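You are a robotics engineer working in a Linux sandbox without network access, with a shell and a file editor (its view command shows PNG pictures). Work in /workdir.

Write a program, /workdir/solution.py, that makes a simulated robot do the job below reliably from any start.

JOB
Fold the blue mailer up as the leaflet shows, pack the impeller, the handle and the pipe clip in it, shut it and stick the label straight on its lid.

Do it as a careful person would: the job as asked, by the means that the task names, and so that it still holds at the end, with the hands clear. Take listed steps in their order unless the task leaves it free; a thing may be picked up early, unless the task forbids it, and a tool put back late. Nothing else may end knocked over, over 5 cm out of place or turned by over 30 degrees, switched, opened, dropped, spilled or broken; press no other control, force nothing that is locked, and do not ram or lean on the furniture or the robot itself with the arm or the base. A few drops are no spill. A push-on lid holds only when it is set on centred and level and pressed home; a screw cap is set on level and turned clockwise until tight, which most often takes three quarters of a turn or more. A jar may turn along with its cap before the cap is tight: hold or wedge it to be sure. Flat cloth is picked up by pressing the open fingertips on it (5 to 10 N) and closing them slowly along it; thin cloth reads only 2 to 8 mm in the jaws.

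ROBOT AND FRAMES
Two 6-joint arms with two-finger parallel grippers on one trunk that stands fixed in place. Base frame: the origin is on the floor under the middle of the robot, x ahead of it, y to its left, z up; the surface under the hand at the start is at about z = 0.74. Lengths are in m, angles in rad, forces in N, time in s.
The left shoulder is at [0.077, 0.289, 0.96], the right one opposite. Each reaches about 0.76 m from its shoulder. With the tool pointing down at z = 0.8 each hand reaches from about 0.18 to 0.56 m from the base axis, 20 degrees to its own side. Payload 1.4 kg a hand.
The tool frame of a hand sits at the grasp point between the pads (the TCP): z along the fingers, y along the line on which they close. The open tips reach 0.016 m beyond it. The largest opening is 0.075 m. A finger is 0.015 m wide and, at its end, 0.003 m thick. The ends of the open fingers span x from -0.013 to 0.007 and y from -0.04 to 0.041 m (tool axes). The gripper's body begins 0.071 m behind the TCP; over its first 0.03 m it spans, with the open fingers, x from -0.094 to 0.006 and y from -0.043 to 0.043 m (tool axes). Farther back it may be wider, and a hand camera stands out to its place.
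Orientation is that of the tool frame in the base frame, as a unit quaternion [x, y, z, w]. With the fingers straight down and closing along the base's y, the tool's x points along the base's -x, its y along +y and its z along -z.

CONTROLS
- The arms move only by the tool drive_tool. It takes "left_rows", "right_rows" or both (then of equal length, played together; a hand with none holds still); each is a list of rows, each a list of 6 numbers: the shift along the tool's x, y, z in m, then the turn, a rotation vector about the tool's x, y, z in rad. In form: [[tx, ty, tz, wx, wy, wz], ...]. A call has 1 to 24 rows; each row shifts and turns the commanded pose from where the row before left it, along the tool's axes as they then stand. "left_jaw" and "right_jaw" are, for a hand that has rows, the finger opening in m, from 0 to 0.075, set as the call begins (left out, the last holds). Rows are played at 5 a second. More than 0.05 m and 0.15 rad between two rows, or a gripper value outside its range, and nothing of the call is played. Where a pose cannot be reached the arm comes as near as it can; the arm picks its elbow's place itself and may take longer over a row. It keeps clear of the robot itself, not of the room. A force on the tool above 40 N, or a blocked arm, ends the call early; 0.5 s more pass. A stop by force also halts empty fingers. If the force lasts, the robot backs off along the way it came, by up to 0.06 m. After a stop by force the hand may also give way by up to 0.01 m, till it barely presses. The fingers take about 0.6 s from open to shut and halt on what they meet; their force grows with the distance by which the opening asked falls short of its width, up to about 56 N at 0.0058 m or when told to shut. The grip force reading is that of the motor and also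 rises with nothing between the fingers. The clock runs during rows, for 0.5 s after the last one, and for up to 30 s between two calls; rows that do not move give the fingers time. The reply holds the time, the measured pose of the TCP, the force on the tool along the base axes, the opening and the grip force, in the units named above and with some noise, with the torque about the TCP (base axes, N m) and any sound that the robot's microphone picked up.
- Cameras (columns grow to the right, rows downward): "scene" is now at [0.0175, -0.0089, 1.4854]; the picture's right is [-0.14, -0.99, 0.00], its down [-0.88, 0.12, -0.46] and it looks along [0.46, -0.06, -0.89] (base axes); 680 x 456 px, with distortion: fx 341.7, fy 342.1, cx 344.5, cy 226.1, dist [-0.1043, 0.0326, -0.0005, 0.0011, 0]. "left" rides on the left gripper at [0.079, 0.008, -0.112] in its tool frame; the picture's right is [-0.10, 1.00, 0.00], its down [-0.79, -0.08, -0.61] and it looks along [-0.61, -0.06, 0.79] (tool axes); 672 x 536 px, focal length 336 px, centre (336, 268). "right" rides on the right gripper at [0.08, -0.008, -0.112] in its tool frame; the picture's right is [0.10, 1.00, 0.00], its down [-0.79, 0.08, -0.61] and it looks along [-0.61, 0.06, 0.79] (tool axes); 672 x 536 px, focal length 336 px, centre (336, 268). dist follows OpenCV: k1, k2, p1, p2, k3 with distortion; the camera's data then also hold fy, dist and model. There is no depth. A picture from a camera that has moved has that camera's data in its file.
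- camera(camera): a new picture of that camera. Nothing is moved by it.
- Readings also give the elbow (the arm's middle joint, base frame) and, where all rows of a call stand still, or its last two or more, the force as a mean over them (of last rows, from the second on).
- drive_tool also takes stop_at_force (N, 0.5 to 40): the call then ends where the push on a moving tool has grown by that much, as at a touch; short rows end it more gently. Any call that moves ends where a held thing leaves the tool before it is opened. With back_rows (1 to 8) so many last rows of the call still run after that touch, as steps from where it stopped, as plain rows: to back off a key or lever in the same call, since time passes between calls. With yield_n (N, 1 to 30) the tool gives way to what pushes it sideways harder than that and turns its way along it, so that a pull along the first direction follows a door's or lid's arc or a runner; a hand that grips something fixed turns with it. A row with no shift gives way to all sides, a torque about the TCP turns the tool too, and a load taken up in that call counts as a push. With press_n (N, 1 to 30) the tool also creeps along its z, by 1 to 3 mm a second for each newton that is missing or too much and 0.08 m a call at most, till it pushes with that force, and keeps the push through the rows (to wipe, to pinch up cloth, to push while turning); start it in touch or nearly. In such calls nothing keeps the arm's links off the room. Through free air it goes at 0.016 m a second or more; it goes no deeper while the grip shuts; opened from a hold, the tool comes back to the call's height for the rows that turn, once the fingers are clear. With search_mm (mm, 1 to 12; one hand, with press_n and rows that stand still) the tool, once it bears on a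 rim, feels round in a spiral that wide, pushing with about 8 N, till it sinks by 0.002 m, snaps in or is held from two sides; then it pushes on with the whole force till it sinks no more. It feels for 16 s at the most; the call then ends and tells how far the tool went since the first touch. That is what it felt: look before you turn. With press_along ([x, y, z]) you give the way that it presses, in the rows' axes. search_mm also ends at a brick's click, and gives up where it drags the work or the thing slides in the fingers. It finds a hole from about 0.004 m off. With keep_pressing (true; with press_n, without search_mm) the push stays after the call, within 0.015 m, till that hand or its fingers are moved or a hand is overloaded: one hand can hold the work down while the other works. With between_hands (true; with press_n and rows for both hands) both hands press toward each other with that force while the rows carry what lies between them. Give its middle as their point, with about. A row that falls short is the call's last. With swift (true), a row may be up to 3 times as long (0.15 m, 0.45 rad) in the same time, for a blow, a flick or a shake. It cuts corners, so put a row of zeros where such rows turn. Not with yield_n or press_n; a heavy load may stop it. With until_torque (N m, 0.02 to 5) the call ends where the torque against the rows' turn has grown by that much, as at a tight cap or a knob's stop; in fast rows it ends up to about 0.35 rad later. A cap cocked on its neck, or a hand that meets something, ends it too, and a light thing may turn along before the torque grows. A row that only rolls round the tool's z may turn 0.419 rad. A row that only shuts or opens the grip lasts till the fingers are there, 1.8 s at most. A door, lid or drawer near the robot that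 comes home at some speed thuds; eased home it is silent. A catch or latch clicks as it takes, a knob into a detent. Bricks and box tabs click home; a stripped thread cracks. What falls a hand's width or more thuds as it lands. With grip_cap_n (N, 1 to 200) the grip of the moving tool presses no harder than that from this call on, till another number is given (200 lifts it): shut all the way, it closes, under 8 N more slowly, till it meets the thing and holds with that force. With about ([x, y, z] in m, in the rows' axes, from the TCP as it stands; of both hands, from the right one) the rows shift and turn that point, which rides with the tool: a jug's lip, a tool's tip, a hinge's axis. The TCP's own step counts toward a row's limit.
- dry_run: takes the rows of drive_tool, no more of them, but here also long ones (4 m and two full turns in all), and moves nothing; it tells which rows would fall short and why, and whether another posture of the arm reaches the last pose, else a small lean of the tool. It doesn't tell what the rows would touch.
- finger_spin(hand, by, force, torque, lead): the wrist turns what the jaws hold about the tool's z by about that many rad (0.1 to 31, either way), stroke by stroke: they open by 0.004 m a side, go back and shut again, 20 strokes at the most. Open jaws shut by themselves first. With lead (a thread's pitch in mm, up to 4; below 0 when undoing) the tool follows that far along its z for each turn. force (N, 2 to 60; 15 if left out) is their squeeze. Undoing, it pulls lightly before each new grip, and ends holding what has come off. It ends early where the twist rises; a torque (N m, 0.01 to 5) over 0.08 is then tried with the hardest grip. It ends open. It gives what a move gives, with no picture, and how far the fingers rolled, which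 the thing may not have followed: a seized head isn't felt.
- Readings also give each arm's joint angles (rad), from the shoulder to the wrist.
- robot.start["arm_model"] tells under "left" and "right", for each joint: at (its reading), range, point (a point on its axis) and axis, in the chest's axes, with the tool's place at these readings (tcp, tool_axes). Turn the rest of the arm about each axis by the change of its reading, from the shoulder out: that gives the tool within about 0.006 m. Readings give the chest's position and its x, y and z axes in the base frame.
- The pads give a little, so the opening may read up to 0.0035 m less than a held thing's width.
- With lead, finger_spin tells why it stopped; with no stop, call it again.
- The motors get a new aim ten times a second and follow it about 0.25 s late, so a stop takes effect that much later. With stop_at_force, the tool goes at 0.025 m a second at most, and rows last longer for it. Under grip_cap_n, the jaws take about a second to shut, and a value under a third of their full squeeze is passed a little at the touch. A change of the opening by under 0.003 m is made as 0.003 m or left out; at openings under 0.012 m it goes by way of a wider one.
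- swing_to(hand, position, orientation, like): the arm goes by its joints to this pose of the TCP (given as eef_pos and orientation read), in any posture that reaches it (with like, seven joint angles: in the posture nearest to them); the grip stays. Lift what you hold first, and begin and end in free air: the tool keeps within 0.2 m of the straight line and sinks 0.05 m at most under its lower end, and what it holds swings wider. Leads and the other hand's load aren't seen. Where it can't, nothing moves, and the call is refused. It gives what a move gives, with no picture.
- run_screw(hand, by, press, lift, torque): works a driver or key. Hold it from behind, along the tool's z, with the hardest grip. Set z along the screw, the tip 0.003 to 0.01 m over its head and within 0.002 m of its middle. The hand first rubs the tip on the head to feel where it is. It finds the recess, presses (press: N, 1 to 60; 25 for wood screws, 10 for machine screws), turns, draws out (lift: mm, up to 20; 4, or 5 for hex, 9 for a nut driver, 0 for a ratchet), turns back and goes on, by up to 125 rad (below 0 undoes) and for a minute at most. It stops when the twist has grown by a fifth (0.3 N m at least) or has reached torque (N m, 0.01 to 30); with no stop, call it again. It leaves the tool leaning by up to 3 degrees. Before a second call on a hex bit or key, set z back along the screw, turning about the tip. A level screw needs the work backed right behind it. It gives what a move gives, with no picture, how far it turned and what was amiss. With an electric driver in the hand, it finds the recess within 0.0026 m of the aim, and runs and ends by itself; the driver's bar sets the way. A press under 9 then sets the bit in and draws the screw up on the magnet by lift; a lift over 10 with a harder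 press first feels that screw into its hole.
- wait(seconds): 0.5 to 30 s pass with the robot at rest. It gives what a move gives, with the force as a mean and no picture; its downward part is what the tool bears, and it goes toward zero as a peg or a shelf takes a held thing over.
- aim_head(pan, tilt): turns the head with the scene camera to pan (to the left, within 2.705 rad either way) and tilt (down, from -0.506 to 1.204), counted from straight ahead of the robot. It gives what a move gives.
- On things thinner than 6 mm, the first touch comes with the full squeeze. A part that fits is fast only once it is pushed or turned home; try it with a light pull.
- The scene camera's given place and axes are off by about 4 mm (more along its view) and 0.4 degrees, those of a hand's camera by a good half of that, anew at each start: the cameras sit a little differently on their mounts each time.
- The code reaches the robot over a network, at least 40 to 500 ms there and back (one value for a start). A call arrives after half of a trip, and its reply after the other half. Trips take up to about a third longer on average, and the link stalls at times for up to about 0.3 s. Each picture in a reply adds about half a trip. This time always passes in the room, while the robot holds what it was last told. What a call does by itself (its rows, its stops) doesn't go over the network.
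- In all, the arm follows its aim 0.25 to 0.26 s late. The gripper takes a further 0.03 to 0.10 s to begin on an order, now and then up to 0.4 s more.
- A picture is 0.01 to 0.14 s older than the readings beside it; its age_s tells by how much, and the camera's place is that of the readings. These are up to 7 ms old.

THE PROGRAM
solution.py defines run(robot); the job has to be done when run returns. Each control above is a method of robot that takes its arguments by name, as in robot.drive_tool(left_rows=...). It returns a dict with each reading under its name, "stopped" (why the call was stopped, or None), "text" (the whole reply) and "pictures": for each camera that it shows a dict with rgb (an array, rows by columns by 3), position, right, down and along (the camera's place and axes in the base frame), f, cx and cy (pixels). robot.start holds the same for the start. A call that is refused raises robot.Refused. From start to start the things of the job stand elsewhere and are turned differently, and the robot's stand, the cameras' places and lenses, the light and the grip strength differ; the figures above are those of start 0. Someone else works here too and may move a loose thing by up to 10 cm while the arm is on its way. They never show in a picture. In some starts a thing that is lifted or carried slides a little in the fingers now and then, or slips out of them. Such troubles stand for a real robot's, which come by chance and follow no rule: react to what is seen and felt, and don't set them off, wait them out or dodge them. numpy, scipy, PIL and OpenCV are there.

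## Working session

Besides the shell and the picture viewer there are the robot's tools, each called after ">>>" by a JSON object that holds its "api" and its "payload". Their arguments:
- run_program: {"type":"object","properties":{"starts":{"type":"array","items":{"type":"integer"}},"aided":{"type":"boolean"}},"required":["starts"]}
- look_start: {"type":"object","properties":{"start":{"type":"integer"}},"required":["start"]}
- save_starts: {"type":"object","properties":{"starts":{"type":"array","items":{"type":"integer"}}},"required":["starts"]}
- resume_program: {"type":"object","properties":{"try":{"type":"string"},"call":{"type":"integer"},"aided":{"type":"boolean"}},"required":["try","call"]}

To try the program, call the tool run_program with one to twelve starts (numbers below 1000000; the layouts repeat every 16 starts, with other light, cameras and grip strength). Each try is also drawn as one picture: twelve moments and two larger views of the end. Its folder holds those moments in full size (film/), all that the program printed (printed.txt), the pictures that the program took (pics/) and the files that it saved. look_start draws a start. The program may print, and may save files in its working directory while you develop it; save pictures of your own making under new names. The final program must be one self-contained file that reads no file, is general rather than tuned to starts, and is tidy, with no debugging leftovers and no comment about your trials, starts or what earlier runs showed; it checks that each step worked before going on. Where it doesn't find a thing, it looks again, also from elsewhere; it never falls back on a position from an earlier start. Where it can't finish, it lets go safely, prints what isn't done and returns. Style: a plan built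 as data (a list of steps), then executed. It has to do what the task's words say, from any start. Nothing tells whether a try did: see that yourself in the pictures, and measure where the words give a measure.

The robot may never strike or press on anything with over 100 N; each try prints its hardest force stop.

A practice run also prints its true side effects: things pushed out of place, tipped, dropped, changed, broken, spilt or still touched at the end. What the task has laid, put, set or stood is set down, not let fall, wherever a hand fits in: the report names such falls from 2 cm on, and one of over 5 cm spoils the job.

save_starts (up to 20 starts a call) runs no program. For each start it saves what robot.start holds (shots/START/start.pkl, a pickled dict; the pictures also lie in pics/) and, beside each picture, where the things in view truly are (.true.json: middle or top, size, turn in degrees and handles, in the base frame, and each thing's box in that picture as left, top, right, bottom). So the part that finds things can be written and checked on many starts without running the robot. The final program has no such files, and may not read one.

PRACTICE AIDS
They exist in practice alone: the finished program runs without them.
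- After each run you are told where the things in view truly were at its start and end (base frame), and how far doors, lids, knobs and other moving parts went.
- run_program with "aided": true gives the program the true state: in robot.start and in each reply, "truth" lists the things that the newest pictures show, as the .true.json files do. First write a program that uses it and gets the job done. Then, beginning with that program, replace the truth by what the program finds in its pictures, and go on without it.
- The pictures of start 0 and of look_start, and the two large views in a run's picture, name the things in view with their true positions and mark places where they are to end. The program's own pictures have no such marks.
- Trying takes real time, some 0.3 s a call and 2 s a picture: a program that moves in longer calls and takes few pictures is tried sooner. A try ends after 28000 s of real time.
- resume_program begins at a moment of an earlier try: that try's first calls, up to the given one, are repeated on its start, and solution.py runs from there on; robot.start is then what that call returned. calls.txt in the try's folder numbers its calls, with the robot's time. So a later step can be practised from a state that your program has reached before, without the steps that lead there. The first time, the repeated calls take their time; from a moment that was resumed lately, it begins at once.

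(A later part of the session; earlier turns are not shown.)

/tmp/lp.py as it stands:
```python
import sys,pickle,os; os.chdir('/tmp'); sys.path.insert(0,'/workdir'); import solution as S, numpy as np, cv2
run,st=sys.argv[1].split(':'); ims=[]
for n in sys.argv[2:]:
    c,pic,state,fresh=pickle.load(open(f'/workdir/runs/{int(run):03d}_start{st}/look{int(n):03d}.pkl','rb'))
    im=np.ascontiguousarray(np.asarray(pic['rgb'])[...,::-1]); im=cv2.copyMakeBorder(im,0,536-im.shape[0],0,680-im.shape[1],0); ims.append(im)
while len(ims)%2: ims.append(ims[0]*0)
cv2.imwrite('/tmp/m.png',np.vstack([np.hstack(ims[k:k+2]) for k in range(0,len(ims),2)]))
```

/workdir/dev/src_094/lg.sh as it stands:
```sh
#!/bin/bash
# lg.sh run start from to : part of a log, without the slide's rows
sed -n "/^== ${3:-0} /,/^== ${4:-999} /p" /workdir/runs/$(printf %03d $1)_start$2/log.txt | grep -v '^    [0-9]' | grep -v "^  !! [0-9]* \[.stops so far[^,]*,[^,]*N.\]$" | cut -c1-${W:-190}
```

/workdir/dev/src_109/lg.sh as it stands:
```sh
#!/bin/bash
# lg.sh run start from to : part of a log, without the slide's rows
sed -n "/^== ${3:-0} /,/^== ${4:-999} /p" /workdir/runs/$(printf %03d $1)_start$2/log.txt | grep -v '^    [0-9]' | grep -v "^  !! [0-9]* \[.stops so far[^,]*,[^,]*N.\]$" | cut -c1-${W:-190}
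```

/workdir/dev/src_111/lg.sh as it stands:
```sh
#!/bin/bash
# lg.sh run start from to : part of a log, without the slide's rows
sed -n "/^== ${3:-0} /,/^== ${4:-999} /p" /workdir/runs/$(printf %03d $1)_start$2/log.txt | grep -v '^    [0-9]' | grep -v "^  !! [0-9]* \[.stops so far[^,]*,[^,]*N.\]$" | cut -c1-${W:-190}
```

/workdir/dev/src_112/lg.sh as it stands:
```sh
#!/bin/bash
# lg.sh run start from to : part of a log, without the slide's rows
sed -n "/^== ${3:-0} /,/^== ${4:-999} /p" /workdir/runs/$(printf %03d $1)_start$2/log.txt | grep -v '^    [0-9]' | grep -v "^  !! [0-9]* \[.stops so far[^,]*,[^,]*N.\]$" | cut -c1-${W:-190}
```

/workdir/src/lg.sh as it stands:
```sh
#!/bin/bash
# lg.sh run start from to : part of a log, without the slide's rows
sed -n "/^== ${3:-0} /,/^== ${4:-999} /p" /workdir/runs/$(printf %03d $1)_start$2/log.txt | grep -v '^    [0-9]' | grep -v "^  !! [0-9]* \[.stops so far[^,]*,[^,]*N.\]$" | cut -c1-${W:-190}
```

```bash
cd /workdir/src; ./lg.sh 113 214 54 99 | head -70; ls ../runs/113_start214/look7[6-9]* ../runs/113_start214/look8[0-3]*| xargs -n1 basename | tr '\n' ' '
```

```text
== 54 take_label @763 t=1821
back #766 box(374,18,30) e(4,-1,-0) 
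pinch 7.5 corner 1 rise 45 30 z [10.  0.  0.] x [  0. -10.  -0.] #767 
lookout True #767 
  label 0.62 [ -2.    3.6 -35.8] [0.1 1.  0.3] #769 
  label 0.62 [ -1.8   3.9 -37.6] [0.2 0.2 0.2] #770 
  label 0.63 [ -2.1   3.5 -35.2] [-0.2  1.3  0.3] #771 
EXC 54 @771 the label isn't where it was ['take_label', 'see_label']
Trouble in laying the label on the lid: the label isn't where it was.
stock front89/? back91/? lid93/? tuck85/? lo89/89.6 lt89/89.5 li89/89.9 lfe89/? lbe89/? lw91/91.3 ro90/? rt90/? ri90/? rfe89/? rbe89/? rw90/? #785 box(374,18,29) e(4,-1,0) 
== 54 take_label @785 t=1875
back #788 
pinch 7.5 corner 1 rise 45 30 z [10.  0.  0.] x [  0. -10.  -0.] #789 
lookout True #789 
  label 0.66 [-2.5 -3.9 -1.5] [-0.2 -0.3  0.1] #791 
  label 0.60 [  0.8   1.4 -37.1] [-0.1  0.5  0.2] #792 
  label 0.66 [-2.5 -3.8 -1.3] [-0.1 -0.2  0.1] #793 
  label 0.89 [-1.9  1.7  1.6] [-0.5 -0.2 -0.3] #796 box(374,18,30) e(4,-1,-0) 
at [19.7 41.6 16. ] meant [18.3 42.  12. ] #801 
shut [20.4 43.3 17.1] L[-210. -379.   75.] yaw-65 t0 z[0.814, 0.816] f[0.413, -0.437, 0.777] #802 r:[-183.8 -336.    92.1] F[ 0  0 -3] j0.0/46 
peel [15.3 -2.1 20. ] L[-210. -379.   75.] yaw-65 t0 z[0.814, 0.816] f[0.413, -0.437, 0.777] #803 r:[-178.  -345.9  112.5] F[3 0 0] j0.0/46 
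peel [15.1 -1.7 17.9] L[-210. -379.   75.] yaw-65 t0 z[0.814, 0.816] f[0.413, -0.437, 0.777] #804 r:[-183.4 -347.8  128.5] F[ 0  1 -2] j0.0/46 
peel [ 4.7 -0.3  6.1] L[-210. -379.   75.] yaw-65 t0 z[0.814, 0.816] f[0.413, -0.437, 0.777] #805 r:[-197.5 -343.9  140.2] F[-1 -1 -2] j0.0/46 
peel [-1.  -0.4 -4.3] L[-210. -379.   75.] yaw-65 t0 z[0.814, 0.816] f[0.413, -0.437, 0.777] #806 r:[-204.7 -341.9  162.9] F[-4  0 -1] j0.0/46 
  label 0.55 [ 1.4 -1.1 -0.2] [-0.1 -0.5  0.4] #807 
== 55 lay_label @807 t=1916
  watch (np.float64(0.04481583859554334), np.float64(0.018923693240271475)) (np.float64(0.0012968043883311417), np.float32(0.98290396), np.int64(178), 196) #811 box(374,18,29) e(4,-1,0) 
  watch (np.float64(0.0786484215722273), np.float64(0.011557542198207)) (np.float64(0.001496773482775585), np.float32(0.97123635), np.int64(100), 112) #815 
  miss 0.10 [-18.7   2.2  10.2] -1.4 [ 0.5 30.2 -1.3] L[-203. -383.   75.] yaw-64 t0 z[0.814, 0.816] f[0.413, -0.437, 0.777] #817 
low #819 
hold #825 l:[26.1  8.2 68.6] F[-1  4 15] j0.0/42 lid=91 tuck=88
out L[-203. -383.   75.] yaw-64 t0 z[0.814, 0.816] f[0.413, -0.437, 0.777] #827 r:[-62.1  27.8 121.9] F[ 2  1 -3] j12.0/0 l:[26.1  8.1 68.6] F[-2  4 16] j0.0/42 
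== 56 press_label @835 t=1979
  check 0 0 1011 1017 0.85 #836 
  miss 0.00 [0. 0. 0.] 0.0 [0. 0. 0.] L[-203. -383.   75.] yaw-64 t0 z[0.814, 0.816] f[0.413, -0.437, 0.777] #838 
EXC 56 @838 the label doesn't show on the lid ['press_label', 'inspect']
Trouble in pressing the label down: the label doesn't show on the lid.
stock front89/? back91/? lid95/? tuck84/? lo89/89.6 lt89/89.5 li89/89.9 lfe89/? lbe89/? lw91/91.3 ro90/? rt90/? ri90/? rfe89/? rbe89/? rw90/? #852 
== 56 press_label @852 t=2026
  check 0 0 1021 1022 0.84 #853 
  miss 0.00 [0. 0. 0.] 0.0 [0. 0. 0.] L[-203. -383.   75.] yaw-64 t0 z[0.814, 0.816] f[0.413, -0.437, 0.777] #855 box(374,18,29) e(5,-2,1) 
EXC 56 @855 the label doesn't show on the lid ['press_label', 'inspect']
Trouble in pressing the label down: the label doesn't show on the lid.
stock front89/? back91/? lid98/? tuck82/? lo89/89.6 lt89/89.5 li89/89.9 lfe89/? lbe89/? lw91/91.3 ro90/? rt90/? ri90/? rfe89/? rbe89/? rw90/? #869 box(374,18,29) e(4,-1,1) 
== 56 press_label @869 t=2072
  check 0 0 1019 1020 0.84 #870 
  miss 0.00 [0. 0. 0.] 0.0 [0. 0. 0.] L[-203. -383.   75.] yaw-64 t0 z[0.814, 0.816] f[0.413, -0.437, 0.777] #872 
EXC 56 @872 the label doesn't show on the lid ['press_label', 'inspect']
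Trouble in pressing the label down: the label doesn't show on the lid.
stock front89/? back91/? lid101/? tuck80/? lo89/89.6 lt89/89.5 li89/89.9 lfe89/? lbe89/? lw91/91.3 ro90/? rt90/? ri90/? rfe89/? rbe89/? rw90/? #886 
== 56 press_label @886 t=2119
  check 0 0 1016 1022 0.85 #887 
  miss 0.00 [0. 0. 0.] 0.0 [0. 0. 0.] L[-203. -383.   75.] yaw-64 t0 z[0.814, 0.816] f[0.413, -0.437, 0.777] #889 
EXC 56 @889 the label doesn't show on the lid ['press_label', 'inspect']
Trouble in pressing the label down: the label doesn't show on the lid.
Not done: pressing the label down.
END 56 894
look766.pkl look767.pkl look769.pkl look770.pkl look771.pkl look777.pkl look779.pkl look783.pkl look788.pkl look789.pkl look791.pkl look792.pkl look793.pkl look796.pkl look807.pkl look810.pkl look811.pkl look814.pkl look815.pkl look817.pkl look836.pkl look838.pkl 
```

```bash
cd /workdir/src; cat d_xfind.py
```

```text
# ---------------------------------------------------------------- searching

class Chart:
    """A picture redrawn on a level plane. Rows run along x, columns along y."""

    def __init__(self, view, height, centre, reach, cell):
        self.cell = cell
        self.corner = np.subtract(centre[:2], reach)
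        x, y = np.meshgrid(*[low + np.arange(2 * r / cell) * cell for low, r in
                             zip(self.corner, np.broadcast_to(reach, 2))], indexing="ij")
        self.places = np.dstack([x, y])
        points = np.c_[x.ravel(), y.ravel(), np.full(x.size, height)]
        self.pixels = view.project(points).reshape(*x.shape, 2).astype(np.float32)
        ahead = view.depth(points) > 0.6 * np.linalg.norm(points - view.eye, axis=1)
        self.seen = ahead.reshape(x.shape) & ~view.covered(self.pixels)

    def draw(self, image):
        return cv2.remap(image.astype(np.float32), self.pixels, None, cv2.INTER_LINEAR) * self.seen

    def stamp(self, shapes, radius):
        """Outlines (in metres about the middle), each with its value, as a small square map."""
        n = int(radius / self.cell)
        fine = np.zeros((3 * (2 * n + 1),) * 2, np.float32)
        for outline, value in shapes:
            cv2.fillPoly(fine, [np.round(3 * (outline[:, 1::-1] / self.cell + n) + 1).astype(np.int32)], value)
        return cv2.GaussianBlur(cv2.resize(fine, (2 * n + 1,) * 2, interpolation=cv2.INTER_AREA), (0, 0), 0.6)

    def match(self, image, stamps, centre, reach):
        """The best fit within reach of any of the stamps, which are given by their yaw: score (1 at best), x, y, yaw."""
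        def spread(values, kernel):
            return cv2.filter2D(values.astype(np.float32), -1, kernel, borderType=cv2.BORDER_CONSTANT)

        evidence, best = self.draw(image), (-1, 0, 0, 0)
        near = np.all(np.abs(self.places - centre[:2]) <= reach, 2)
        for yaw, (stamp, window) in stamps.items():
            own = spread(0.25 + 0.75 * self.seen, stamp ** 2)
            scores = 2 * spread(evidence, stamp) / (spread(evidence ** 2, window) + np.maximum(own, 0.6 * (stamp ** 2).sum()))
            k = np.unravel_index(np.where(near, scores, -1).argmax(), scores.shape)
            best = max(best, (scores[k], *self.places[k], yaw))
        return best


def ring(radius, start, end, centre=0.0):
    return [(radius * cos(a), centre + radius * sin(a)) for a in np.linspace(start, end, 24)]


def oblong(x0, x1, y, middle=0):
    return [(x0, middle - y), (x1, middle - y), (x1, middle + y), (x0, middle + y)]


def coloured(low, high, view):
    """Where the picture has a strong colour with a hue between these degrees."""
    hue, saturation, value = cv2.split(cv2.cvtColor(view.rgb / 255, cv2.COLOR_RGB2HSV))
    inside = np.minimum(hue - low, high - hue) / 4
    return np.clip(inside, 0, 1) * np.clip((saturation - 0.3) / 0.2, 0, 1) * (value > 0.1)


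def lighter(view, size):
    """How much lighter than its surroundings each pixel is, as a ratio's logarithm."""
    grey = view.rgb.mean(2)
    small = cv2.resize(grey, None, fx=0.25, fy=0.25, interpolation=cv2.INTER_AREA)
    around = cv2.medianBlur(np.clip(small, 0, 255).astype(np.uint8), size)
    return np.log((grey + 8) / (cv2.resize(around, grey.shape[::-1]) + 8.0))


def white(view):
    colourless = view.rgb.min(2) > 0.72 * view.rgb.max(2)
    return np.clip((lighter(view, 35 if view.name in HANDS else 11) - 0.04) / 0.16, 0, 1) * colourless


def contrast(view):
    """1 where the picture is as light as anything within a finger's width on the feeder's level, -1 where it is as dark."""
    size = int(0.026 * view.focus[0] * -view.pose[2, 2] / (view.eye[2] - FEEDER_TOP)) | 1
    grey = cv2.GaussianBlur(view.rgb.min(2), (0, 0), size / 16)
    light, dark = (extreme(grey, np.ones((size, size), np.uint8)) for extreme in (cv2.dilate, cv2.erode))
    return np.clip(2.5 * (2 * grey - light - dark) / (1.04 * light - dark + 3), -1, 1)


class Thing:
    """Something with a known outline (mm) at a known height, the score that is sure to be it, and where it was last seen."""

    def __init__(self, name, test, height, shapes, sure=0.7, yaws=range(0, 360, 6), margin=7):
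        self.name, self.test, self.height, self.sure, self.yaws, self.margin = name, test, height, sure, yaws, margin
        self.shapes = [(np.c_[outline, np.zeros(len(outline))] * MM, value) for outline, value in shapes]
        self.radius = max(np.linalg.norm(outline, axis=1).max() for outline, _ in self.shapes)
        self.pose = None

    def search(self, view, centre, reach, least=None):
        """Look for it within reach of the centre. Returns whether it is there."""
        def stamps(yaws):
            made = {}
            for yaw in yaws:
                stamp = chart.stamp([(outline @ about("z", yaw).T, value) for outline, value in self.shapes],
                                    self.radius + (self.margin + 3) * MM)
                edge = np.ones((2 * int(self.margin * MM / chart.cell) + 1,) * 2, np.uint8)
                made[yaw] = stamp, cv2.dilate((np.abs(stamp) > 0.1).astype(np.float32), edge)
            return made

        evidence = self.test(view)
        chart = Chart(view, self.height, centre, np.add(reach, self.radius), 2.5 * MM)
        _, x, y, yaw = chart.match(evidence, stamps(self.yaws), centre, np.add(reach, 0.02))
        chart = Chart(view, self.height, (x, y), self.radius + 0.02, MM)
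        yaws = yaw + np.arange(-6, 7, 1.5) if len(self.yaws) > 1 else self.yaws
        self.score, x, y, yaw = chart.match(evidence, stamps(yaws), (x, y), 0.015)
        found = self.score > (least or self.sure)
        if found:
            self.pose = pose((x, y, self.height), about("z", yaw))
        return found


def make_parts():
    bar = [(47.5, -15), (47.5, 4), (36.5, 15), (-36.5, 15), (-47.5, 4), (-47.5, -15),
           (-36.5, -15), (-36.5, -1), (-31, 4), (31, 4), (36.5, -1), (36.5, -15)]
    plate = [(-27, -20), (27, -20), (27, -12), (-27, -12)]
    clasp = ring(20.5, 118, 422, 2.5) + ring(15, 422, 118, 2.5)
    return {part.name: part for part in (
        Thing("handle", partial(coloured, 38, 68), TABLE + 9 * MM, [(bar, 1)], 0.65),
        Thing("impeller", partial(coloured, 4, 36), TABLE + 7 * MM, [(ring(26.5, 0, 360), 1)], yaws=[0]),
        Thing("pipe clip", white, TABLE + 15 * MM, [(plate, 1), (clasp, 1)], 0.82))}


LABEL_LONG, LABEL_WIDE, OVERHANG = 91, 100, 23
LABEL = oblong(0, LABEL_LONG, LABEL_WIDE / 2)
FEEDER_TOP = TABLE + 75 * MM


def make_label():
    """The label on its feeder. Its origin is the middle of the edge that stands out."""
    feeder, text, bar_code = oblong(OVERHANG, LABEL_LONG + 11, 60), oblong(42, 86, 32, 11), oblong(11, 25, 32, 2)
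    shapes = [(feeder, -1), (LABEL, 1), (text, 0), (bar_code, -1)]
    return Thing("label", contrast, FEEDER_TOP, shapes, yaws=range(-48, 49, 6), margin=0)


def fit_sheet(view, place, outline, sigma):
    """Fit the outline (mm) of a white sheet to a picture, from a guess of its pose with this doubt (mm, degrees).

    Returns the pose, and the share of the edge in view that matches."""
    sheet = Panel("", None, None, None, outline)
    rim, out, grey = sheet.rim[:, :3], sheet.rim[:, 3:], view.rgb.min(2)
    colourless = cv2.blur(view.tint, (5, 5)) < 0.15
    cov = np.diag(np.square(np.multiply(sigma, [MM] * 3 + [DEG] * 3)))
    change, steps = np.zeros(6), np.arange(-40, 40.1, 0.5)

    def drawn(x, points):
        return view.project(carry(place @ pose(x[:3], turn(x[3:])), points))

    for k in range(10):
        pixels = drawn(change, rim)
        along = drawn(change, rim + np.cross(out, UP) * MM) - pixels
        normals = along[:, ::-1] * (1, -1) / np.linalg.norm(along, axis=1)[:, None]
        normals *= np.sign(((drawn(change, rim + out * MM) - pixels) * normals).sum(1))[:, None]
        jac = np.array([((drawn(change + 1e-4 * unit, rim) - pixels) * normals).sum(1) * 1e4 for unit in np.eye(6)]).T
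        spread = np.hypot(1, np.sqrt(((jac @ cov) * jac).sum(1)) * 0.55 ** k)
        line = pixels[:, None] + normals[:, None] * steps[None, :, None]
        shade, covered = view.sample(grey, line), view.covered(line)
        paper = np.percentile(view.sample(grey, drawn(change, rim - out * 12 * MM)), 80)
        inside = np.min([np.roll(shade, n, 1) for n in (3, 6, 9)], 0)
        outside = np.max([np.roll(shade, -n, 1) for n in (3, 6, 9)], 0)
        slope = np.roll(shade, 1, 1) - np.roll(shade, -1, 1)
        good = (inside > 0.72 * paper) & (outside < 0.9 * inside) & (np.abs(steps) < np.minimum(35, 3 * spread)[:, None])
        good &= ~np.roll(covered, 4, 1) & ~np.roll(covered, -4, 1) & np.roll(view.sample(colourless, line, order=0), 9, 1)
        miss, ok = steps[np.where(good, slope, -1).argmax(1)], good.any(1)
        step = np.zeros(6)
        for _ in range(4):
            weight = ok / spread / (1 + ((miss - jac @ step) / spread) ** 2) ** 2
            step = np.linalg.solve(np.linalg.inv(cov) + jac.T @ (weight[:, None] * jac),
                                   jac.T @ (weight * miss) - np.linalg.solve(cov, change))
        change += step
    shown = ~view.covered(pixels)
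    return place @ pose(change[:3], turn(change[3:])), (ok & (np.abs(miss) < 1.6)).sum() / max(shown.sum(), len(rim) / 2)
```

```bash
cd /workdir/src; python3 /tmp/lp.py 113:214 769 791 796 807
```

```text
(no output)
```

View /tmp/m.png

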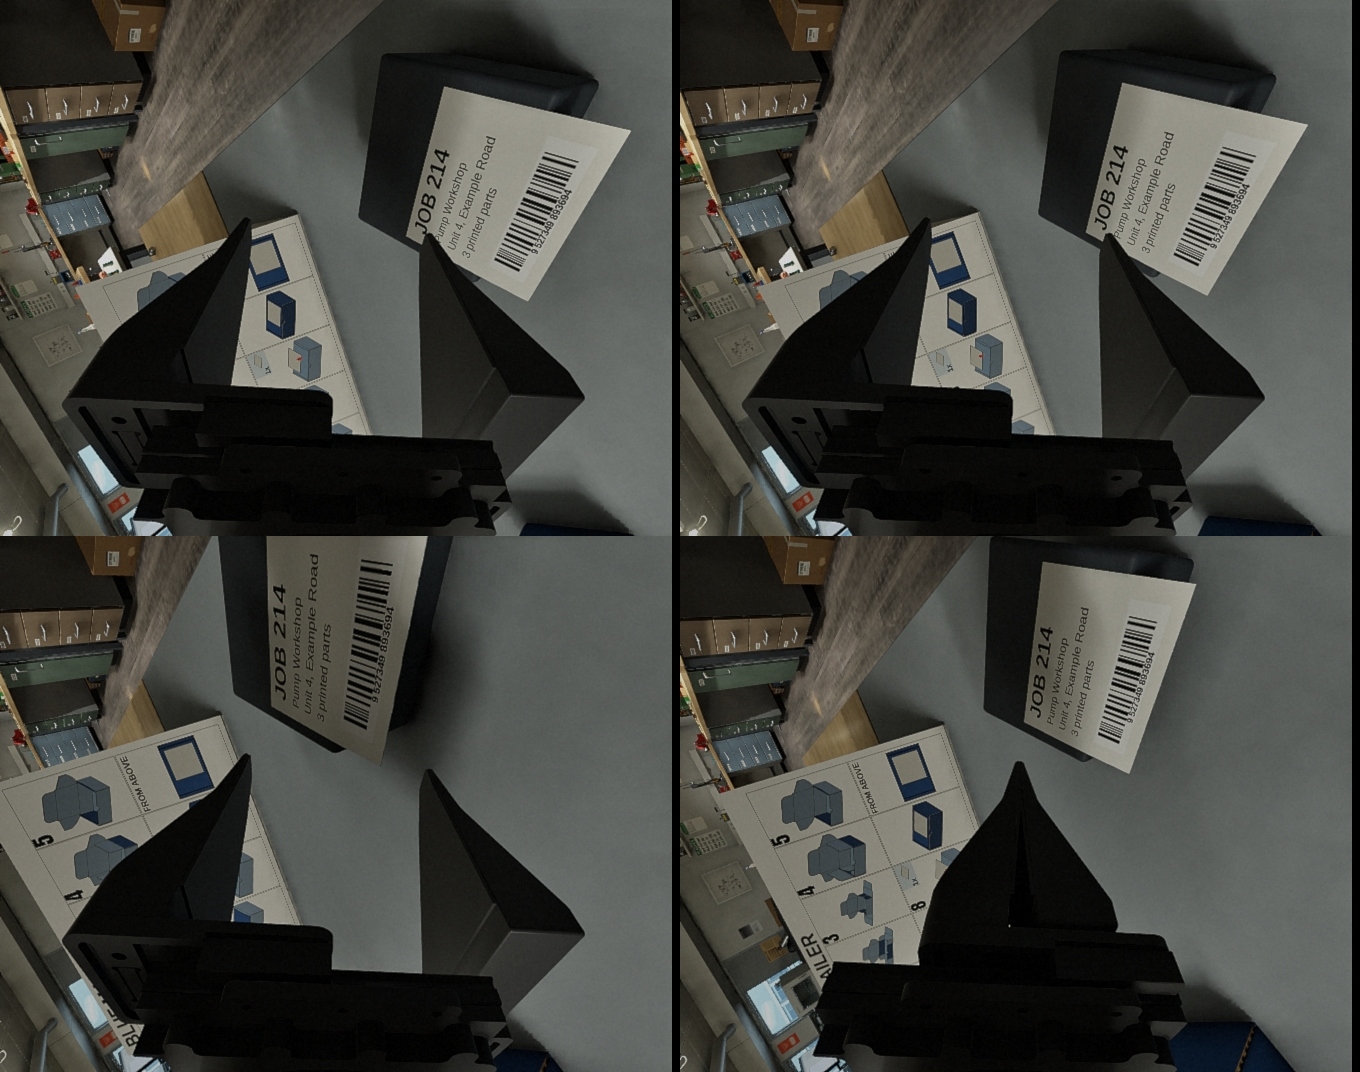

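```bash
cd /workdir/src; ./lg.sh 113 222 0 4 | head -50;  grep -n "lt=\|li=" ../runs/113_start222/log.txt | grep -v '^[0-9]*:    [0-9]' | cut -c1-220 | tail -32; grep -n "^==\|!!" ../runs/113_start222/log.txt | sed -n '12,60p' | cut -c1-150
```

```text
== 0 look_round @0 t=0
found 0.92 [0.82, 0.99, 0.96] #9 box(254,-45,2) e(4,2,-0) 
== 1 clear_away impeller @9 t=7
  seen 0.96 [-18.5   4. ] 0 T[457. 253. 748.] y74 t0 e[-17.5   5.5] #12 
  near 0.94 [1.5 0. ] 0 T[457. 253. 748.] y74 t0 e[-16.    5.5] #14 
  gripped [-2.4  2.5 -1.4] j46.5/19 T[458. 257. 748.] y73 t0  #19 
EXC 1 @19 the fingers have missed the impeller ['clear_away', 'shelve', 'pick_up']
Trouble in putting the impeller aside: the fingers have missed the impeller.
stock front0/? back0/? lid0/? tuck-1/? lo-0/? lt0/? li0/0.0 lfe0/? lbe1/? lw-0/? ro-0/-0.0 rt1/0.0 ri1/0.0 rfe0/-0.0 rbe-0/0.0 rw-1/0.0 #25 
== 1 clear_away impeller @25 t=39
  seen 0.96 [-18.5   1.5] 0 T[458. 257. 748.] y73 t0 e[-17.5   3.5] #29 
  near 0.95 [ 2.5 -1. ] 0 T[458. 257. 748.] y73 t0 e[-15.    2.5] #32 
  gripped [ 0.1  0.7 -0.8] j49.6/18 T[458. 257. 748.] y73 t0  #37 
  down [-1.6 -0.4  5.5] j49.6/18 T[442. 403. 751.] y-8 t7  #43 
  shelved 0.97 T[442. 403. 748.] y-8 t0 e[-14.   -6.5] #46 
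== 2 clear_away handle @46 t=73
  seen 0.91 [-14.6  -4.6] 0 T[560. 296. 748.] y-159 t0 e[-12.7  -1.2] #49 
  near 0.87 [ 1.9 -0.6] 1 T[560. 296. 748.] y-159 t0 e[-10.9  -1.9] #52 
  gripped [ 1.4 -2.6 -1.4] j10.4/25 T[560. 296. 749.] y-159 t1  #57 
  down [2.1 0.5 1.7] j10.4/25 T[354. 410. 751.] y99 t8  #63 
  shelved 0.90 T[352. 410. 748.] y101 t0 e[-12.6 -13.1] #66 
== 3 clear_away pipe clip @66 t=109
  seen 0.94 [-14.2   2.3] 3 T[363. 233. 748.] y-2 t0 e[-10.4   5.1] #70 
  near 0.88 [ 5.8 -3.2] 0 T[363. 233. 748.] y-2 t0 e[-4.6  1.9] #73 
  gripped [-3.   1.  -1.8] j39.8/19 T[355. 233. 748.] y1 t0  #78 
  down [0.6 0.3 1.9] j39.2/19 T[541. 413. 753.] y-165 t10  #85 
  shelved 0.96 T[541. 414. 748.] y-167 t0 e[-10.2  -3.2] #88 
== 4 step_back @88 t=151
116:lifted #348 l:[ -3.6 131.4 109. ] F[ 2  2 -3] j0.0/36 r:[-60.1 -27.3  41. ] F[-1 -5  9] j2.5/50 box(405,61,1) e(16,-5,-1) li=6 lo=62 lt=7 ro=1
117:  measure left outer likely 30 -> 30.8+-0.3 true ? #350 box(405,61,1) e(16,-6,-2) li=1 rt=1
124:up #366 l:[ -6.6  98.7 122.9] F[ 3  2 -2] j0.0/36 box(409,57,-1) e(13,-6,-1) back=78 lbe=87 lfe=89 li=4 lo=81 lt=5
126:wipe 57 48 [ 1.1 -0.  -3.1] #370 l:[-5.8 64.2 72.7] F[-1  3  0] j47.6/0 lbe=94 li=15 lo=90 lt=65 lid=-0
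127:wipe 56 38 [ 0.8 -0.  -3.8] #371 l:[-3.5 66.7 61.8] F[-3  4  5] j37.8/1 li=39 lt=71
128:wipe 50 34 [ 1.  -0.  -4.4] #372 l:[-0.4 67.  51.5] F[-3  4  7] j34.2/1 li=64
129:wipe 40 32 [ 2.7 -0.1 -3. ] #373 l:[ 4.6 68.2 37.7] F[0 3 6] j31.4/2 li=84 lt=67
130:wipe 28 30 [ 5.  -0.1 -0.5] #374 l:[12.9 71.1 23.8] F[-2  0  4] j28.8/2 lbe=92 li=96 lt=64
132:wipe 19 30 [10.  -0.3 -3.6] #376 l:[18.2 69.8 22.3] F[-11   2  15] j29.1/3 box(413,56,-2) e(12,-6,-0) li=94 lt=66
134:close #377 l:[14.8 78.1 23.2] F[ 5  3 -4] j8.7/33 box(411,56,-1,t1) e(13,-6,-1) lbe=90 li=113
136:eased 13 #379 l:[17.3 83.3 22.5] F[-4  2 26] j12.6/1 box(412,56,-1) e(13,-6,-1) li=107 lt=70
137:eased 0 #380 l:[17.  84.  22.4] F[-2  2 28] j9.8/27 li=110
141:close #385 l:[15.6 80.8 29.7] F[ 4 -2  0] j8.7/29 box(410,58,0) e(13,-7,-1) li=114 lt=66
144:eased 13 #387 l:[12.2 84.2 22.3] F[-4  2 24] j12.6/0 li=99 lt=81
145:close #389 l:[16.2 82.4 38.3] F[ 4 -2 -1] j9.2/31 box(409,60,1) e(13,-7,-2) back=88 li=97 lt=84
152:carried #402 l:[14.1 83.6 44.5] F[ 0 -1  7] j9.2/18 box(382,205,0) e(20,-7,-2) li=99 lt=81
188:carried #485 l:[16.2 83.3 46.1] F[1 1 8] j9.2/18 box(411,65,1) e(15,-8,-1) li=103 lt=78
224:  measure tuck likely 52 -> 53.7+-1.0 true ? #603 box(411,64,2) e(15,-7,-2) li=105 lt=75
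80:== 10 step_back @232 t=463
82:== 11 move_on @236 t=471
92:== 12 raise_front right @258 t=512
99:== 13 hold_front right @276 t=565
101:== 14 right_back left @286 t=577
104:== 15 fold_ear left back @296 t=596
109:== 16 fold_ear left front @319 t=643
113:== 17 lift_wall left 137 18 @338 t=684
118:== 18 right_back left @351 t=710
121:== 19 right_front right @360 t=727
123:== 20 curl_wall left @361 t=729
125:== 21 wipe_wall left @369 t=745
133:== 22 lock_wall left @376 t=756 l-res [-15.3  42.1 -24.6 -55.2  12.9  -3.6]
143:  !! 387 ['heard: click, click']
147:  !! 391 ['stopped in row 2 (left hand): the force on the tool passed its limit at 40 N (the readings are from after the stop); the commanded pose
148:== 23 hold_wall left @393 t=790
150:== 24 let_front_go right @395 t=793
151:== 25 make_way @399 t=798
153:== 26 fold_ear right back @402 t=804 l-res [ -1.7   7.4   7.1 -69.4 -15.2  -6.4]
157:== 27 fold_ear right front @422 t=849 l-res [ -0.6   5.4   2.7 -60.  -11.7  -6.3]
161:== 28 lift_wall right 90 15 @441 t=889 l-res [  0.    4.8   1.6 -56.6 -10.   -6.4]
166:== 29 curl_wall right @454 t=915 l-res [  3.9  10.7 -10.2 -88.6   2.4 -20.3]
168:== 30 wipe_wall right @462 t=931 l-res [  1.9   9.6  -9.4 -88.2  -1.6 -20.3]
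173:  !! 467 ['stopped in row 3 (right hand): the held thing left the tool; the commanded pose is now the measured one']
177:== 31 lock_wall right @471 t=946 l-res [  4.4  -1.5 -10.  -62.4  -6.8 -17.3]
182:  !! 476 ['heard: click, click']
184:== 32 let_wall_go right @477 t=959 l-res [  8.5  -6.9 -10.8 -49.8 -11.8 -17.3]
185:== 33 park right @480 t=966 l-res [  8.4  -7.2 -11.  -47.9  -6.7 -17.3]
186:== 34 hold_wall left @482 t=971 l-res [  7.9  -7.9 -11.1 -46.   -4.5 -17.4]
187:== 35 carry_box left 0.425 0.06 @482 t=971 l-res [  7.9  -7.9 -11.1 -46.   -4.5 -17.4]
189:== 36 let_wall_go left @485 t=977
190:== 37 step_back @488 t=984
192:== 38 pack impeller @491 t=989
200:== 39 pack handle @519 t=1034
208:== 40 pack pipe clip @545 t=1083
218:== 41 fetch @581 t=1141
219:== 42 grip_wall left @581 t=1141
221:== 43 fold_tuck right @589 t=1152
225:== 44 fold_wing right @603 t=1186
229:== 45 let_wall_go left @623 t=1230
230:== 46 grip_wall right @626 t=1238
232:== 47 fold_wing left @634 t=1250
236:== 48 park left @654 t=1294
237:== 49 turn_to_shut @655 t=1300
239:== 50 let_wall_go right @658 t=1304
240:== 51 pin_box right @661 t=1311
243:== 52 shut_lid left @671 t=1325
264:== 53 unpin_box right @707 t=1385
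265:== 54 take_label @711 t=1394
```

```bash
cd /workdir/src; ./lg.sh 113 239 4 7 | cut -c1-230 | head -150
```

```text
== 4 step_back @69 t=118
back #73 
== 5 lay_out @73 t=125
stroke right 9 [30.  0.  3.] [ 5.   0.  -8.7] to [439.4  42.4] -172 #73 
  check 1 0 2663 2665 0.98 #76 
  look75 right 153/186 jump 25 agree 0.99
  end [0.6 3.1 0.7] #89 
shoved #93 box(466,24,191) e(10,-1,-361) 
stroke left 3 [ -69. -205.    0.] [ 1.3 -2.2 -9.7] to [391.1  17.3] -136 #93 
  check 0 0 4442 4443 0.98 #96 
  look95 left 164/180 jump 17 agree 0.99
  end [-0.2  0.9  2.4] #106 
shoved #110 box(394,14,223) e(6,1,-360) 
stroke right 3 [ 69. 205.   0.] [ 2.2 -1.3 -9.7] to [411.1  56.8] -120 #110 
  end [4.7 4.2 6.3] #123 
  !! 126 ['stopped in row 16 (right hand): the arm was blocked; the commanded pose is now the measured one']
EXC 5 @127 the move was cut short: stopped in row 16 (right hand): the arm was blocked; the commanded pose is now the mea ['lay_out', 'shove', 'stroke']
Trouble in raising the back wall: the move was cut short: stopped in row 16 (right hand): the arm was blocked; the commanded pose is now the measured one.
stock front0/? back-0/? lid-0/? tuck1/0.0 lo-0/? lt1/? li1/? lfe1/? lbe1/? lw-1/0.0 ro-1/0.0 rt1/0.0 ri1/0.0 rfe1/0.0 rbe-2/? rw-1/? #130 box(398,51,240) e(6,1,-360) 
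stroke left 3 [-83. 154.   0.] [ 5.   0.  -8.7] to [357.9  72.3] -108 #130 
  strayed left [ -0.3  40.  -44.8  26.  -10.7  14.6] [1.3 2.2 0.8] #134 
  trimmed [ 6.7 -3.6  6.2] #140 
  end [-3.3 -1.5 -0. ] #147 
shoved #151 box(347,63,253) e(5,2,-359) 
stroke right 3 [ 69. 205.   0.] [ 5.   0.  -8.7] to [340.7 106.2] -90 #151 
  strayed right [ -3.9  43.1 -20.3 -21.4   6.5  11.6] [1.1 1.7 5.2] #155 
  trimmed [0.9 0.6 1.7] #161 
  end [ 4.6 11.  10.5] #170 
shoved #174 box(324,92,-89) e(5,3,-0) 
stroke left 9 [30.  0.  3.] [ 2.2 -1.3 -9.7] to [381.9  91.9] -89 #174 
  end [ 6.4 -3.5 -0. ] #186 
shoved #190 box(380,79,269) e(3,2,-359) 
stroke left 3 [ 69. 205.   0.] [ 4.3 -2.5 -8.7] to [289.8 163.7] -40 #190 
  strayed left [ -4.3  39.8 -44.2  25.4   5.7 -13.2] [-1.7  4.6 -3. ] #194 
  trimmed [-0.2  0.4 -2.1] #200 
  end [0.  2.3 0. ] #211 
shoved #215 box(291,149,-38) e(2,2,0) 
stroke left 3 [-83. 154.   0.] [ 1.3 -2.2 -9.7] to [279.8 131.3] -32 #215 
  end [ 1.5 -2.6  1.3] #223 
shoved #227 box(283,133,-34) e(2,2,1) 
stroke right 3 [256.  -89.6   0. ] [ 2.6  0.  -9.7] to [288.6 141.4] -28 #227 
  strayed right [  4.6  38.6  -8.8 -55.4  16.1  21.8] [-5.8 -2.4  2.7] #231 box(283,133,-34) e(2,2,1) 
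  trimmed [1.2 0.5 2.8] #237 
  end [28.8 37.2  8.3] #244 
shoved #248 box(291,139,-27) e(2,2,1) 
stroke left 3 [ 69. 205.   0.] [ 1.3 -2.2 -9.7] to [228.6 129.3] 0 #248 
  end [-2.6  0.5  0.2] #259 
shoved #263 box(239,120,2) e(2,1,1) 
stroke left 9 [30.  0.  3.] [ 0.  -2.6 -9.7] to [325.1  31.6] 3 #263 
  end [-1.1  1.   0.3] #274 
shoved #279 box(313,41,4) e(1,3,1) 
== 4 step_back @279 t=497
back #282 
== 5 lay_out @282 t=500
stroke left 8 [ 30. 200.   3.] [ 0.9 -1.4 -9.9] to [325.   34.5] 0 #282 
stroke right 8 [  30. -200.    3.] [ 0.9  1.4 -9.9] to [325.   34.5] 0 #287 
  strayed right [ -3.6  28.8  -9.5 -51.7   7.   10.2] [-7.  -1.5 -0.4] #291 
  trimmed [-0.2 -0.8  0. ] #297 
  end [-0.5  2.7  1. ] [ 1.8 -1.6  0. ] #300 
shoved #307 box(325,34,0) e(1,3,1) 
== 6 prise_wing left @307 t=539
hold #315 r:[136.8 -16.2   3. ] F[-6 -5 29] j0.0/41 box(326,35,0) e(0,2,1) 
  !! 316 ['stopped in row 1 (right hand): the arm was blocked (hand on something outside); the commanded pose is now the measured one']
  !! 317 ['stopped in row 5 (right hand): the arm was blocked (hand on something outside); the commanded pose is now the measured one']
EXC 6 @318 the move was cut short: stopped in row 5 (right hand): the arm was blocked (hand on something outside); the co ['prise_wing', 'move', 'play']
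Trouble in raising the back wall: the move was cut short: stopped in row 5 (right hand): the arm was blocked (hand on something outside); the commanded pose is now the measured one.
stock front0/? back-0/? lid0/? tuck-0/? lo0/-0.0 lt-1/-0.0 li1/0.0 lfe1/0.0 lbe0/0.0 lw-1/? ro-0/? rt0/? ri0/0.1 rfe0/? rbe0/? rw1/? #324 box(325,34,0) e(2,4,1) 
== 4 step_back @324 t=569 r-res [-38.  -19.4  51.9 -21.5 -34.7 -10.5]
back #327 
== 5 lay_out @327 t=572 r-res [-37.8 -18.5  50.9 -21.4 -34.9 -10.4]
== 6 prise_wing left @327 t=572 r-res [-37.8 -18.5  50.9 -21.4 -34.9 -10.4]
  !! 335 ['stopped in row 5 (right hand): the arm was blocked (hand on something outside); the commanded pose is now the measured one']
EXC 6 @336 the move was cut short: stopped in row 5 (right hand): the arm was blocked (hand on something outside); the co ['prise_wing', 'hold', 'move']
Trouble in raising the back wall: the move was cut short: stopped in row 5 (right hand): the arm was blocked (hand on something outside); the commanded pose is now the measured one.
stock front-1/? back-0/? lid1/? tuck-1/? lo-0/0.0 lt-0/-0.0 li1/0.0 lfe2/0.0 lbe1/0.0 lw-1/? ro-0/? rt0/? ri1/0.1 rfe-1/? rbe-0/? rw-0/? #342 box(331,39,1) e(2,4,1) 
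== 4 step_back @342 t=598 r-res [-46.1  -9.6  40.5  -8.9 -36.6 -23. ]
back #345 
== 5 lay_out @345 t=602 r-res [-45.9  -9.1  39.  -10.2 -36.7 -22.9]
stroke left 8 [ 30. 200.   3.] [ 0.9 -1.4 -9.9] to [325.   34.5] 0 #345 
stroke right 8 [  30. -200.    3.] [ 0.9  1.4 -9.9] to [325.   34.5] 0 #350 
  strayed right [  4.6 -26.6   0.2 -41.8 -36.8  12.8] [-4.4 -3.2 -2.9] #354 
  trimmed [0.5 0.4 0.1] #357 
  end [-5.2  3.   0. ] [ 3.   0.9 -0.3] #363 
shoved #370 box(328,36,0) e(2,4,1) 
== 6 prise_wing left @370 t=642
hold #378 r:[135.5 -17.8   1.5] F[-6 -5 28] j0.0/45 
edge #386 l:[186.4 132.4  -1.5] F[-5  9  4] j0.0/44 
  arc 19 now 20 b-0 shift[-2.4 -0.6  2.5] #389 l:[187.5 128.5  20.2] F[ 4  7 -2] j0.0/45 lw=19
  measure left wing likely 8 -> 5.3+-0.7 true 5.5 #392 lw=6
== 7 lift_back left @395 t=687
```

```bash
cd /workdir/src; cat e_rig.py
```

```text
# ---------------------------------------------------------------- the robot

class Rig:
    """The robot's controls in terms of true fingertip poses, and what is known of the scene."""

    def __init__(self, robot):
        self.robot = robot
        self.arms = {hand: Arm(hand, robot.start) for hand in HANDS}
        self.mailer = Tracker(self.arms)
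        self.parts, self.label = make_parts(), make_label()
        self.clicks = 0
        self.home = self.taken_from = self.pinch = None

    def call(self, control, **arguments):
        try:
            reply = getattr(self.robot, control)(**arguments)
        except self.robot.Refused as refusal:
            raise Trouble(f"{control} was refused: {refusal}") from None
        self.clicks += sum(line.count("click") for line in reply["text"].split("\n") if line.startswith("heard"))
        if "left_joint angles" in reply:
            for arm in self.arms.values():
                arm.read(reply)
            self.mailer.follow_holder()
        return reply

    def wait(self, seconds):
        self.call("wait", seconds=float(seconds))

    @property
    def free_hands(self):
        return ("left",) if self.pinch else HANDS

    def picture(self, camera, *hulls):
        view = View(camera, self.call("camera", camera=camera)["pictures"][camera])
        self.mailer.prepare(view, *hulls)
        return view

    def look(self, camera, *hulls):
        """Fit the mailer to a new picture, but for the hulls. Where that surprises, make sure that nobody has moved it."""
        mailer, view = self.mailer, self.picture(camera, *hulls)
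        kept, frame = (mailer.x.copy(), mailer.cov.copy()), mailer.frame
        centre = carry(inverse(view.pose), frame[:3, 3])
        _, match = mailer.update(view)
        jump = np.linalg.norm(carry(view.pose, centre) - mailer.frame[:3, 3])
        self.odd=(jump,mailer.agreement(view),match.sum(),len(match))
        if not mailer.holder and (jump > 0.012 or mailer.agreement(view) < 0.87 or match.sum() < 0.55 * len(match)):
            mailer.x, mailer.cov = kept
            self.check_place(*hulls)
            mailer.update(view)
            if mailer.agreement(view) < 0.65:
                raise Trouble("the mailer isn't where it should be")

    def check_place(self, *hulls):
        """See with the head's camera whether the mailer still stands where it should."""
        mailer, view = self.mailer, self.picture("scene", *hulls)
        kept, frame, before = (mailer.x.copy(), mailer.cov.copy()), mailer.frame, mailer.overlap(view)[0]
        mailer.search_near(view)
        shift, turned = off_by(frame, mailer.frame)
        self.show(f"  check {shift:.0f} {turned:.0f} {before:.0f} {mailer.overlap(view)[0]:.0f} {mailer.agreement(view):.2f}")
        if (shift < 10 and turned < 4) or mailer.overlap(view)[0] < max(before, 20) + 60:
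            mailer.x, mailer.cov = kept
            mailer.place_camera(view)
        elif shift > 20:
            raise Trouble("the mailer has been moved")

    def find_again(self, *bounds):
        if self.mailer.search_near(self.picture("scene"), *bounds) < 0.8:
            raise Trouble("the mailer isn't where it should be")

    def measure(self, name, likely, low, high, *cameras):
        """A crease's angle in degrees, from the first of the cameras that sees its panel well."""
        self.mailer.expect(name, likely, 10)
        for camera in cameras:
            if self.mailer.find(self.picture(camera), name, low, high) >= 8 and self.mailer.doubt(name) < 2:
                return self.mailer.angle(name)
        return None

    def is_home(self, mm, degrees):
        """Whether the mailer stands that near the place to which it was last taken."""
        x, y, yaw = self.home
        return np.all(np.less(off_by(self.mailer.frame, pose((x, y, TABLE), about("z", yaw))), (mm, degrees)))

    def spot(self, hand, x, y, z, *attitude):
        """A pose in the mailer's frame, with y counted toward the hand's own side."""
        return self.at(x, SIGN[hand] * y, z, aim(hand, *attitude))

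    def at(self, x, y, z, axes):
        """A pose given in the mailer's frame, in millimetres."""
        return self.mailer.frame @ pose(np.array([x, y, z]) * MM, axes)

    def along(self, x, y, z):
        return self.mailer.frame[:3, :3] @ np.array([x, y, z], float)

    def where(self, hand):
        """The fingertips in the mailer's frame, in millimetres."""
        return carry(inverse(self.mailer.frame), self.arms[hand].tip[:3, 3]) / MM

    def room(self, hand, path, jaw, *obstacles):
        """How much room (m) the arm has along a path, to its joints' ends, the robot and the obstacles.

        Each obstacle gives its distances from points while the hand is at the k-th pose.
        Returns the least room up to each pose."""
        arm, other, q, least, out = self.arms[hand], self.arms[OTHER[hand]], None, 0.03, []
        theirs, their_radii = other.balls(other.wanted, other.jaw)
        for k, target in enumerate(path):
            q = arm.posture(target, q)
            if q is None:
                break
            middles, radii = arm.balls(q, jaw * MM)
            plinth = np.linalg.norm(np.maximum(middles[:, ::2] - PLINTH, 0), axis=1) - 0.012
            gaps = [plinth, (cdist(middles, theirs) - their_radii).min(1) - 0.012, middles[:, 2] - TABLE + 0.01]
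            gaps += [obstacle(middles, k) for obstacle in obstacles]
            least = min(least, np.min(gaps - radii), np.abs(arm.limits.T - q).min() / 10 - 0.006)
            out.append(least)
            if least < 0:
                break
        return np.array(out + [-1] * (len(path) - len(out)))

    def travel(self, hand, target, **options):
        """Go to a pose by the joints."""
        arm = self.arms[hand]
        q = arm.posture(target)
        if q is None:
            raise Trouble(f"the {hand} hand can't reach {np.round(target[:3, 3], 3).tolist()}")
        steps = np.linspace(arm.wanted, q, 2 + int(np.abs(q - arm.wanted).max() / 0.1))[1:]
        self.move(hand, [arm.chain(k + arm.offset)[0] @ TIP for k in steps], step=60, swing=12, **options)

    def play(self, commands, rest, options):
        """Send joint commands to the arms as rows, followed by rest rows that stand still."""
        rows = {hand: [] for hand in commands}
        for k in range(max(map(len, commands.values())) + rest):
            ends = {hand: (self.arms[hand].sent, qs[min(k, len(qs) - 1)]) for hand, qs in commands.items()}
            steps = [self.arms[hand].step(*ends[hand]) for hand in ends]
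            n = 1 + int(max(max(np.linalg.norm(s[:3]) / 0.045, np.linalg.norm(s[3:]) / 0.135) for s in steps))
            for hand, (a, b) in ends.items():
                qs = np.linspace(a, b, n + 1)
                rows[hand] += [self.arms[hand].step(*pair).tolist() for pair in zip(qs, qs[1:])]
                self.arms[hand].sent = b
        for k in range(0, len(rows[hand]), 24):
            reply = self.call("drive_tool", **{hand + "_rows": rows[hand][k:k + 24] for hand in rows}, **options)
            if reply["stopped"]:
                for hand in rows:
                    self.arms[hand].resync()
                if len(rows) == 1:
                    idle = self.arms[OTHER[hand]]
                    kept, idle.sent = idle.sent, idle.q.copy()
                    self.play({idle.hand: [kept]}, 1, {})
                kind = Slipped if "left the tool" in reply["text"] else Trouble
                raise kind(f"the move was cut short: {reply['stopped']}")
            if "out of reach" in reply["text"]:
                for hand in rows:
                    self.rebase(hand)
                short = max(map(float, re.findall(r"short by ([\d.]+) m", reply["text"])), default=0)
                if short > 0.015 or k + 24 < len(rows[hand]):
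                    raise Trouble("a pose is out of reach")

    def rebase(self, hand):
        """Give the arm its command anew as a pose, so that no error of the rows before lives on."""
        arm = self.arms[hand]
        arm.resync()
        arm.lag_up, arm.lag_down = LAG_UP, LAG_DOWN
        tool = arm.chain(arm.q)[0]
        with suppress(Trouble):
            self.call("swing_to", hand=hand, position=tool[:3, 3].tolist(), like=np.insert(arm.q, 2, 0).tolist(),
                      orientation=Rotation.from_matrix(tool[:3, :3]).as_quat().tolist())

    def move(self, hand, targets, force=(0, 0, 0), step=25, swing=6, jaw=None, settle=0, rest=2, contact=TIP,
             loaded=False, **options):
        """Take the fingertips through the targets, step mm and swing degrees a row.

        force is the push of the fingertips (one, or one for each target); settle is how often a
        remaining miss is corrected. Unless the hand is loaded, card that leaves the fingers is no trouble."""
        arm = self.arms[hand]
        targets = targets if isinstance(targets, list) else [targets]
        path, forces = [arm.goal], []
        for target, push in zip(targets, np.broadcast_to(force, (len(targets), 3))):
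            piece = between(path[-1], target, step * MM, swing * DEG)
            path += piece
            forces += [push] * len(piece)
        if jaw is not None:
            options[hand + "_jaw"] = jaw * MM
        before, path = arm.q, path[1:]
        for again in (True, True, True, False):
            try:
                self.play({hand: arm.commands(path, forces, contact)}, rest, options)
                break
            except Slipped:
                if loaded or not again:
                    raise
                k = np.argmin([np.linalg.norm((place - arm.tip)[:3, 3]) for place in path])
                path, forces = path[k:], forces[k:]
        self.trim(hand, path[-1], forces[-1], before, settle)
        if settle and not np.any(force) and arm.has_strayed():
            self.show(f"  strayed {hand} {(arm.sent-arm.load-arm.q)*1e3} {(arm.tip-path[-1])[:3,3]*1e3}")
            self.rebase(hand)
            before = arm.q
            self.play({hand: arm.commands(path[-1:], forces[-1:])}, 1, {})
            self.trim(hand, path[-1], forces[-1], before, 4)
            self.show(f"  trimmed {(arm.tip-path[-1])[:3,3]*1e3}")

    def trim(self, hand, target, force, before, times):
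        """Correct the miss that is left after a move from the joint readings before."""
        arm = self.arms[hand]
        for _ in range(times):
            if np.linalg.norm((arm.tip - target)[:3, 3]) < 0.9 * MM:
                break
            arm.learn(before)
            before = arm.q
            self.play({hand: arm.commands([target], [force])}, 1, {})
```

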